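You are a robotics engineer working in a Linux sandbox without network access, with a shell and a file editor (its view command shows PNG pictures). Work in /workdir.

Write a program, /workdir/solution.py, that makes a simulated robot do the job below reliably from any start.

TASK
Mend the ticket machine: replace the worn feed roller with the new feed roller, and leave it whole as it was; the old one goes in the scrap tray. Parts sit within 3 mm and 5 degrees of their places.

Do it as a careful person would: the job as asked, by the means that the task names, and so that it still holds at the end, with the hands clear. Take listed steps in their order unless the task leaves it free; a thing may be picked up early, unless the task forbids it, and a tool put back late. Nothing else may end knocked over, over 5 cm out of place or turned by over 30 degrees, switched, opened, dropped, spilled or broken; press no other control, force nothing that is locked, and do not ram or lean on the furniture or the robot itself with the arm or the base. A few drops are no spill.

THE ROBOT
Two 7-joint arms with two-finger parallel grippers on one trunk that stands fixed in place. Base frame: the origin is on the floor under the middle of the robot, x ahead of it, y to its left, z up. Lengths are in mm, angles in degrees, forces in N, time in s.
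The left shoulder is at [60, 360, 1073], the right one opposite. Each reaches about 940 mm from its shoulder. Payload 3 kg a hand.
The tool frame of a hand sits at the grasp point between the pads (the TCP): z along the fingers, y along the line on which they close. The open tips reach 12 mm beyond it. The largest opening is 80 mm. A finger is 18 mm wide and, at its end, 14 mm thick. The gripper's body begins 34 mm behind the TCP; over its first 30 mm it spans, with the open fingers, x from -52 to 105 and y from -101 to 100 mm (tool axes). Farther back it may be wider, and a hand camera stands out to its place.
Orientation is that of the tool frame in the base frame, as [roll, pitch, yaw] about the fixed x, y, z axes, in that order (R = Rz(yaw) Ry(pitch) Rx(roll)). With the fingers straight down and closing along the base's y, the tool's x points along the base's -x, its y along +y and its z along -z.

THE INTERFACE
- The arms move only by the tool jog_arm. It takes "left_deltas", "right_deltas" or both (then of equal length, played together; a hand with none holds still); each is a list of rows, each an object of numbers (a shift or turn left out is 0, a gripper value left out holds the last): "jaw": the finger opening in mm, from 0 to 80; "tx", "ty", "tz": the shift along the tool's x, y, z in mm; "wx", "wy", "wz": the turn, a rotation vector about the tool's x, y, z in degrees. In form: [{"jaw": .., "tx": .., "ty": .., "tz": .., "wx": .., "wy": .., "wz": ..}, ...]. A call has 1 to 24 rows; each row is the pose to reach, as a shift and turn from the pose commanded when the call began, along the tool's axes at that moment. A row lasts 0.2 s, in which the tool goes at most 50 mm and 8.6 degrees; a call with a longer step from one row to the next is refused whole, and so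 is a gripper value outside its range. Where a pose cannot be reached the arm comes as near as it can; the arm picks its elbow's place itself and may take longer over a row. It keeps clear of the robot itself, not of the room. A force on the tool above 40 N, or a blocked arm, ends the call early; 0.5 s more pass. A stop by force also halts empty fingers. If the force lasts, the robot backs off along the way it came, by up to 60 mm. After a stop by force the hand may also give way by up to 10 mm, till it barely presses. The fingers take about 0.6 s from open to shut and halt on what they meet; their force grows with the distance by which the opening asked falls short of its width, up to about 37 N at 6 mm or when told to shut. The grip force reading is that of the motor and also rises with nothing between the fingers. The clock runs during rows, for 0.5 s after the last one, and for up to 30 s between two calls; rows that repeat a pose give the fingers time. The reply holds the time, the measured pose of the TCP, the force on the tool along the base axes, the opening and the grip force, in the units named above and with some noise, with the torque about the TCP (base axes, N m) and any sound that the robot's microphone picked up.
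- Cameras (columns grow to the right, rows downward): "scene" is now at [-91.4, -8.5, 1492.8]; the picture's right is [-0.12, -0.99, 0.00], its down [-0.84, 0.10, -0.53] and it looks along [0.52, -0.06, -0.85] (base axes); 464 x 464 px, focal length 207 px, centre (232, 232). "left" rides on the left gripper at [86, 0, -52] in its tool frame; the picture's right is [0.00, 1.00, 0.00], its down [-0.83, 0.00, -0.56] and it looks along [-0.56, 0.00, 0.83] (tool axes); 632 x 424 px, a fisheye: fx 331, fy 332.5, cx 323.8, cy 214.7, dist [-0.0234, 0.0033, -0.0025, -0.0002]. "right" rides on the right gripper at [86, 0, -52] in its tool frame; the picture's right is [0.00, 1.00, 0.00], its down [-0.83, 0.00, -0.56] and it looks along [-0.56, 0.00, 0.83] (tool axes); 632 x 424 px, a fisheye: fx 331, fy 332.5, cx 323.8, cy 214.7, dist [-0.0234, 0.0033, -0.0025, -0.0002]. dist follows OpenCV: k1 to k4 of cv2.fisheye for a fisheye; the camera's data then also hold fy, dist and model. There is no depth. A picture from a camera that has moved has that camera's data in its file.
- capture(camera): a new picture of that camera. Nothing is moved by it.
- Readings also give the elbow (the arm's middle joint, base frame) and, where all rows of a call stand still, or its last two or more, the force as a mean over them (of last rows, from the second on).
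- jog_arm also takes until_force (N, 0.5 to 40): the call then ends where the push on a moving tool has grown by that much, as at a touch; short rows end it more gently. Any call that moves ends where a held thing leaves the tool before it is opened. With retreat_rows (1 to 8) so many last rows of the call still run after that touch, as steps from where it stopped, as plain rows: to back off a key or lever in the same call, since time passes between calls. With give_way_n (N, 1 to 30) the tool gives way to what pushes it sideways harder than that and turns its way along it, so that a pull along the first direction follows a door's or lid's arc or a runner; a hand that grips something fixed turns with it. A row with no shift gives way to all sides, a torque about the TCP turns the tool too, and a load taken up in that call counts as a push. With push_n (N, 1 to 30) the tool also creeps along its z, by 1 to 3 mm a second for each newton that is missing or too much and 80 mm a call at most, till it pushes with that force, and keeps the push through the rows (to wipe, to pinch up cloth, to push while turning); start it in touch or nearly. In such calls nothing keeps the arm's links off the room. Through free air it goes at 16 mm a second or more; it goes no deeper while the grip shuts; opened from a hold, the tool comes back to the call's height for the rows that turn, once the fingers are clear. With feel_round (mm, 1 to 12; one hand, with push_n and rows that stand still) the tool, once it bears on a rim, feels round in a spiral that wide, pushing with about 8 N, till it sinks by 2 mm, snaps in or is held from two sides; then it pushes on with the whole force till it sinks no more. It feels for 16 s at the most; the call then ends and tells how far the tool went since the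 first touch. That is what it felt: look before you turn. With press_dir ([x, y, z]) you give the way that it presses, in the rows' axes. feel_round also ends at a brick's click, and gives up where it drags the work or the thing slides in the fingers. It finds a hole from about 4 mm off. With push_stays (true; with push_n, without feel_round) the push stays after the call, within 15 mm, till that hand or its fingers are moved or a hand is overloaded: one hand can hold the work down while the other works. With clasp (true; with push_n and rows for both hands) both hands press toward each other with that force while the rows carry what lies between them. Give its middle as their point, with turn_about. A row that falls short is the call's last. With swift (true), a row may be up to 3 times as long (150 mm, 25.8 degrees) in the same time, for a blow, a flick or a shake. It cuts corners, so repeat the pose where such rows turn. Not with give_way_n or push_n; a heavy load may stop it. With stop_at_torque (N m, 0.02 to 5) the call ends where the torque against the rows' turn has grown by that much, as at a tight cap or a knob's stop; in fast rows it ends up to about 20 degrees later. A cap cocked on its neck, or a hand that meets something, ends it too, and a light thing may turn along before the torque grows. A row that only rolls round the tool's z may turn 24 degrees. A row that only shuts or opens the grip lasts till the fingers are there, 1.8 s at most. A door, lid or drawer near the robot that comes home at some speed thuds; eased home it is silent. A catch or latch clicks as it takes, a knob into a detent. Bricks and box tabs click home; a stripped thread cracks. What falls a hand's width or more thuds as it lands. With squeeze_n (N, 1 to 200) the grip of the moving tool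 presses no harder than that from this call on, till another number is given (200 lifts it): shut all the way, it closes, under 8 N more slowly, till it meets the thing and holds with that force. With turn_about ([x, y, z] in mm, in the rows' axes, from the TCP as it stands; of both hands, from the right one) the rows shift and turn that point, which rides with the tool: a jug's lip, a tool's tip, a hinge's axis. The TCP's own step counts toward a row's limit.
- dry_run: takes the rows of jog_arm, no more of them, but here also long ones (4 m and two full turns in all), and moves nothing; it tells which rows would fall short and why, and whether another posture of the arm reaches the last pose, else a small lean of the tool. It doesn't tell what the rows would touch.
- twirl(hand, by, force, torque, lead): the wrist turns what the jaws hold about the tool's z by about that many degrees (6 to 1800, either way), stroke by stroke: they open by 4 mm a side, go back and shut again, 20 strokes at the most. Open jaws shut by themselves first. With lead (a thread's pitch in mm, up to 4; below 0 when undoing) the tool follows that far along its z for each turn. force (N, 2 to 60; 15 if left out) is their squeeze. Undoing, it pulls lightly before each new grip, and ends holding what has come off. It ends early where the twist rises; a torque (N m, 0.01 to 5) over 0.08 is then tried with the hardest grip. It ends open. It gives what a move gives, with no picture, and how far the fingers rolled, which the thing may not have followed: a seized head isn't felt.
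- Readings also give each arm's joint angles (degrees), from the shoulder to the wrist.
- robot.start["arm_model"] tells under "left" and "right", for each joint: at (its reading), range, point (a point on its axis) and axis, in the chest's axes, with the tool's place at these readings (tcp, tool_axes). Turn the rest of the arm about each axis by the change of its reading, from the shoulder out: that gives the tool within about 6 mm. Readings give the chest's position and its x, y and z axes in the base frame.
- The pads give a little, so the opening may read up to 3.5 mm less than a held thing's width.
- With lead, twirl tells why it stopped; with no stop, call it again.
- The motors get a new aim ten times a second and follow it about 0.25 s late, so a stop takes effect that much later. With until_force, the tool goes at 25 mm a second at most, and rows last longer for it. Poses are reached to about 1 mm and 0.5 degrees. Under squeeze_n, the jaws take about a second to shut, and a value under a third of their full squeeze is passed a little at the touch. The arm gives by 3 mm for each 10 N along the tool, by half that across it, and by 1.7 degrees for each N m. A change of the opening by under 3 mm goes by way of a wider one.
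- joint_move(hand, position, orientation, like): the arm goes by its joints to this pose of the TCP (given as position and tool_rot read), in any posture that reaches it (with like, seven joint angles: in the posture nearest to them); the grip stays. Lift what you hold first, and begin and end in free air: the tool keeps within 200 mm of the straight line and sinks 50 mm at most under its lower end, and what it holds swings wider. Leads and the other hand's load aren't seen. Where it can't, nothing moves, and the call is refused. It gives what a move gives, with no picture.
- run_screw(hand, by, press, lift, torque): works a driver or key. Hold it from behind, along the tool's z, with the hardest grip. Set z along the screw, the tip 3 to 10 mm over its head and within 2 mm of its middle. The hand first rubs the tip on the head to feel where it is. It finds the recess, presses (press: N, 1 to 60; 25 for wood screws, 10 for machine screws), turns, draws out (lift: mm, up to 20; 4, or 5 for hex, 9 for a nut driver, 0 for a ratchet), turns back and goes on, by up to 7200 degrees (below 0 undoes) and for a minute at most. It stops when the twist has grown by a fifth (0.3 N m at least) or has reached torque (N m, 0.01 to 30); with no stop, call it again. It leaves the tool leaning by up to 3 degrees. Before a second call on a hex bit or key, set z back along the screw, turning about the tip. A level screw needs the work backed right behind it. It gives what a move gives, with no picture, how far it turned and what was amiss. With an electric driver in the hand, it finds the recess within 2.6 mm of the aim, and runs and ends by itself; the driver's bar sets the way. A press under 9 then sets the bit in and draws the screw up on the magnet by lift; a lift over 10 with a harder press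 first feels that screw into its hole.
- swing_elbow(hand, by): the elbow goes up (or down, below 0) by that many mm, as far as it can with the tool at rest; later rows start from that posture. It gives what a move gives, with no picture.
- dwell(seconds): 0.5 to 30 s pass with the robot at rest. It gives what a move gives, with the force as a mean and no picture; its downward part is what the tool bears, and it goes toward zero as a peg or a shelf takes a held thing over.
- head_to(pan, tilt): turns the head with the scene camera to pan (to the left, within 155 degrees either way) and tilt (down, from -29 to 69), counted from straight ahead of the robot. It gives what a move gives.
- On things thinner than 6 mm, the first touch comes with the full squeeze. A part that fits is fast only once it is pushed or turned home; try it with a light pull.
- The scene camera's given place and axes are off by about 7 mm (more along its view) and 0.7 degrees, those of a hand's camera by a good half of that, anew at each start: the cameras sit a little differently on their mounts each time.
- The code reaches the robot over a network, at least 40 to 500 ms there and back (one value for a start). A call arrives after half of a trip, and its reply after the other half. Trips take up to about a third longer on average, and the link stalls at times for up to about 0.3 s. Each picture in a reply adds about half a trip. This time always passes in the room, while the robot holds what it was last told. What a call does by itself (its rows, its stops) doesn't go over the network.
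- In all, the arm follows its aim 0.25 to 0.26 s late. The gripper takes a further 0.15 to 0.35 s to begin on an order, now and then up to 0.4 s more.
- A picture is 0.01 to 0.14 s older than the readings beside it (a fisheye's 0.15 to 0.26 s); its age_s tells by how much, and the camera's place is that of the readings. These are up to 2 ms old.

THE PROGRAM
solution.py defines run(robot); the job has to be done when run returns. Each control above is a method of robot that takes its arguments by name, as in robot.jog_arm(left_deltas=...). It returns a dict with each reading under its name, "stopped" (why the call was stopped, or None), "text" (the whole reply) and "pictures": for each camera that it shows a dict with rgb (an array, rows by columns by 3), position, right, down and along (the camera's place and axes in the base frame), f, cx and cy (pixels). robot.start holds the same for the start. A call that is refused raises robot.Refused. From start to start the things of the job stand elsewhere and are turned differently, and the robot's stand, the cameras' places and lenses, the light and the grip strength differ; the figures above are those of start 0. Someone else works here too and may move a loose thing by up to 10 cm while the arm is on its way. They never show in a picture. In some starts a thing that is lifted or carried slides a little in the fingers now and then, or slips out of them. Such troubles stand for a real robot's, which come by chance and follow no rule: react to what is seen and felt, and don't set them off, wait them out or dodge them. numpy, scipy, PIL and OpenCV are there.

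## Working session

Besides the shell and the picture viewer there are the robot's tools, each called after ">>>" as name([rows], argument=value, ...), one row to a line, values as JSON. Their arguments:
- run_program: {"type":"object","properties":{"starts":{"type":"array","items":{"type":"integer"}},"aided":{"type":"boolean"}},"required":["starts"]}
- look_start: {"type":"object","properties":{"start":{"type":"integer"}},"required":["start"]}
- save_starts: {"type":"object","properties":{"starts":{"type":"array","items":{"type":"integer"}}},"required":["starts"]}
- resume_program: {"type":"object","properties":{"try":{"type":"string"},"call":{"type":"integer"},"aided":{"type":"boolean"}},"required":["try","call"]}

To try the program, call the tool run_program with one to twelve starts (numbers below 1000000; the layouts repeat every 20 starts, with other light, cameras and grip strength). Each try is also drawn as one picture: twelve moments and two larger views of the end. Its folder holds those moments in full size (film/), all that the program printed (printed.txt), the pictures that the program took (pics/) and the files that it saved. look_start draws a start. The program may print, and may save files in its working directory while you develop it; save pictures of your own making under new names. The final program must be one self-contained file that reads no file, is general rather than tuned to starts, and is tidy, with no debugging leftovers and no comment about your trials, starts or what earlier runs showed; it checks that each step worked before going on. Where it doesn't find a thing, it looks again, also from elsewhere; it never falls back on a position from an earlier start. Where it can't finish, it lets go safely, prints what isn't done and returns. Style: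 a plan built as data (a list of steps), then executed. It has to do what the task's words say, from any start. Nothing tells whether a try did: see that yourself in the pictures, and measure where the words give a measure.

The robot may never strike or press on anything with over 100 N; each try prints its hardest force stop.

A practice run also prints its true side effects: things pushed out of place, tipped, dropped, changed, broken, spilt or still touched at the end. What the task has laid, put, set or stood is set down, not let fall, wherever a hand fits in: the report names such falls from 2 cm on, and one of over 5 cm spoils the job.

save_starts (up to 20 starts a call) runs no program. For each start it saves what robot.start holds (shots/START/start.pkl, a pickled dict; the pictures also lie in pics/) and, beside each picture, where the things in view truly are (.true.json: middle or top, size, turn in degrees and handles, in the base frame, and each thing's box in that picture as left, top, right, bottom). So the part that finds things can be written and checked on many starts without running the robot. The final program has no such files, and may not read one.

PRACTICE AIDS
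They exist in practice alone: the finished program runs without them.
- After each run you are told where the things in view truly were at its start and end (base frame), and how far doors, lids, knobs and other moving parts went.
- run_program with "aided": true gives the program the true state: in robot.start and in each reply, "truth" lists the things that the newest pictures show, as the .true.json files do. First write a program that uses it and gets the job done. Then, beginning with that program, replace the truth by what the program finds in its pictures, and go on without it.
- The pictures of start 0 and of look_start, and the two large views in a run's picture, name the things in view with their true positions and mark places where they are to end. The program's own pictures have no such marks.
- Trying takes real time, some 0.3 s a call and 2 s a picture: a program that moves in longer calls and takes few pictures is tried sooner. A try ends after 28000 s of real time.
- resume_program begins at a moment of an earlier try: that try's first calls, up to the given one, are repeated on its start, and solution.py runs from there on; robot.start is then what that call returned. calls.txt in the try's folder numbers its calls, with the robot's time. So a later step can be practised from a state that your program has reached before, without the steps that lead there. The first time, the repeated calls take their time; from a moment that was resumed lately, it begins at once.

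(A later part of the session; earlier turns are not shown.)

View /workdir/w317.png

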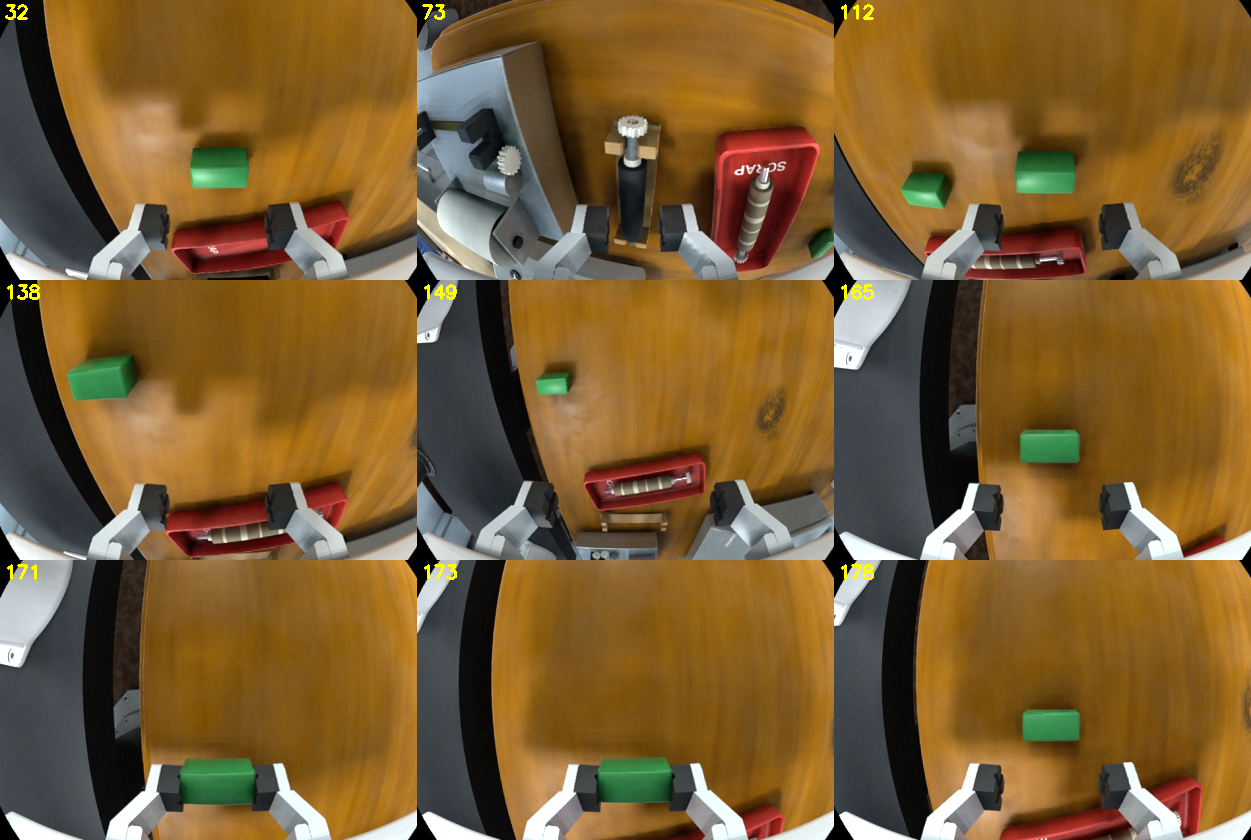

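```bash
cd /workdir && cmp solution.py runs/035_start319/solution.py && cmp solution.py runs/034_start300/solution.py && echo same; sed -n 1,16p solution.py; grep -nE "#|\"\"\"" solution.py | grep -iE "start [0-9]|trial|earlier|debug|todo|practice|bench" ; grep -nE "print\(" solution.py; python - <<'E'
import ast,re
src=open('/workdir/solution.py').read(); t=ast.parse(src)
names={n.name for n in ast.walk(t) if isinstance(n,(ast.FunctionDef,ast.ClassDef))}|{x.id for n in t.body if isinstance(n,ast.Assign) for tt in n.targets for x in ast.walk(tt) if isinstance(x,ast.Name)}|{(a.asname or a.name) for n in t.body if isinstance(n,(ast.Import,ast.ImportFrom)) for a in n.names}
print('unused:',[n for n in names if len(re.findall(r'\b'+re.escape(n)+r'\b',src))<2])
E
```

```text
same
"""Mends the ticket machine: clips off, worn roller to the scrap tray, new roller in, clips on.

The left hand does the work. Things are found by their colours in the pictures and measured by
fitting the outlines of their shapes. Lengths are in mm, angles in degrees, poses 4 x 4 matrices.
"""
import itertools
from collections import namedtuple
from contextlib import suppress

import cv2
import numpy as np
from numpy.linalg import inv, norm
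from scipy.ndimage import distance_transform_edt, gaussian_filter1d, map_coordinates, maximum_filter
from scipy.spatial.transform import Rotation


1235:                print(f'{setback}: trying again')
1300:            print('Done: the new roller is clipped in, and the worn one is in the scrap tray.')
1303:            print(f'Setback: {setback}.')
1305:            print(f'Stopped: {trouble}.')
1308:    print(f'Not done: {"; ".join(title for title, *_ in left_to_do)}.')
unused: ['run']
```

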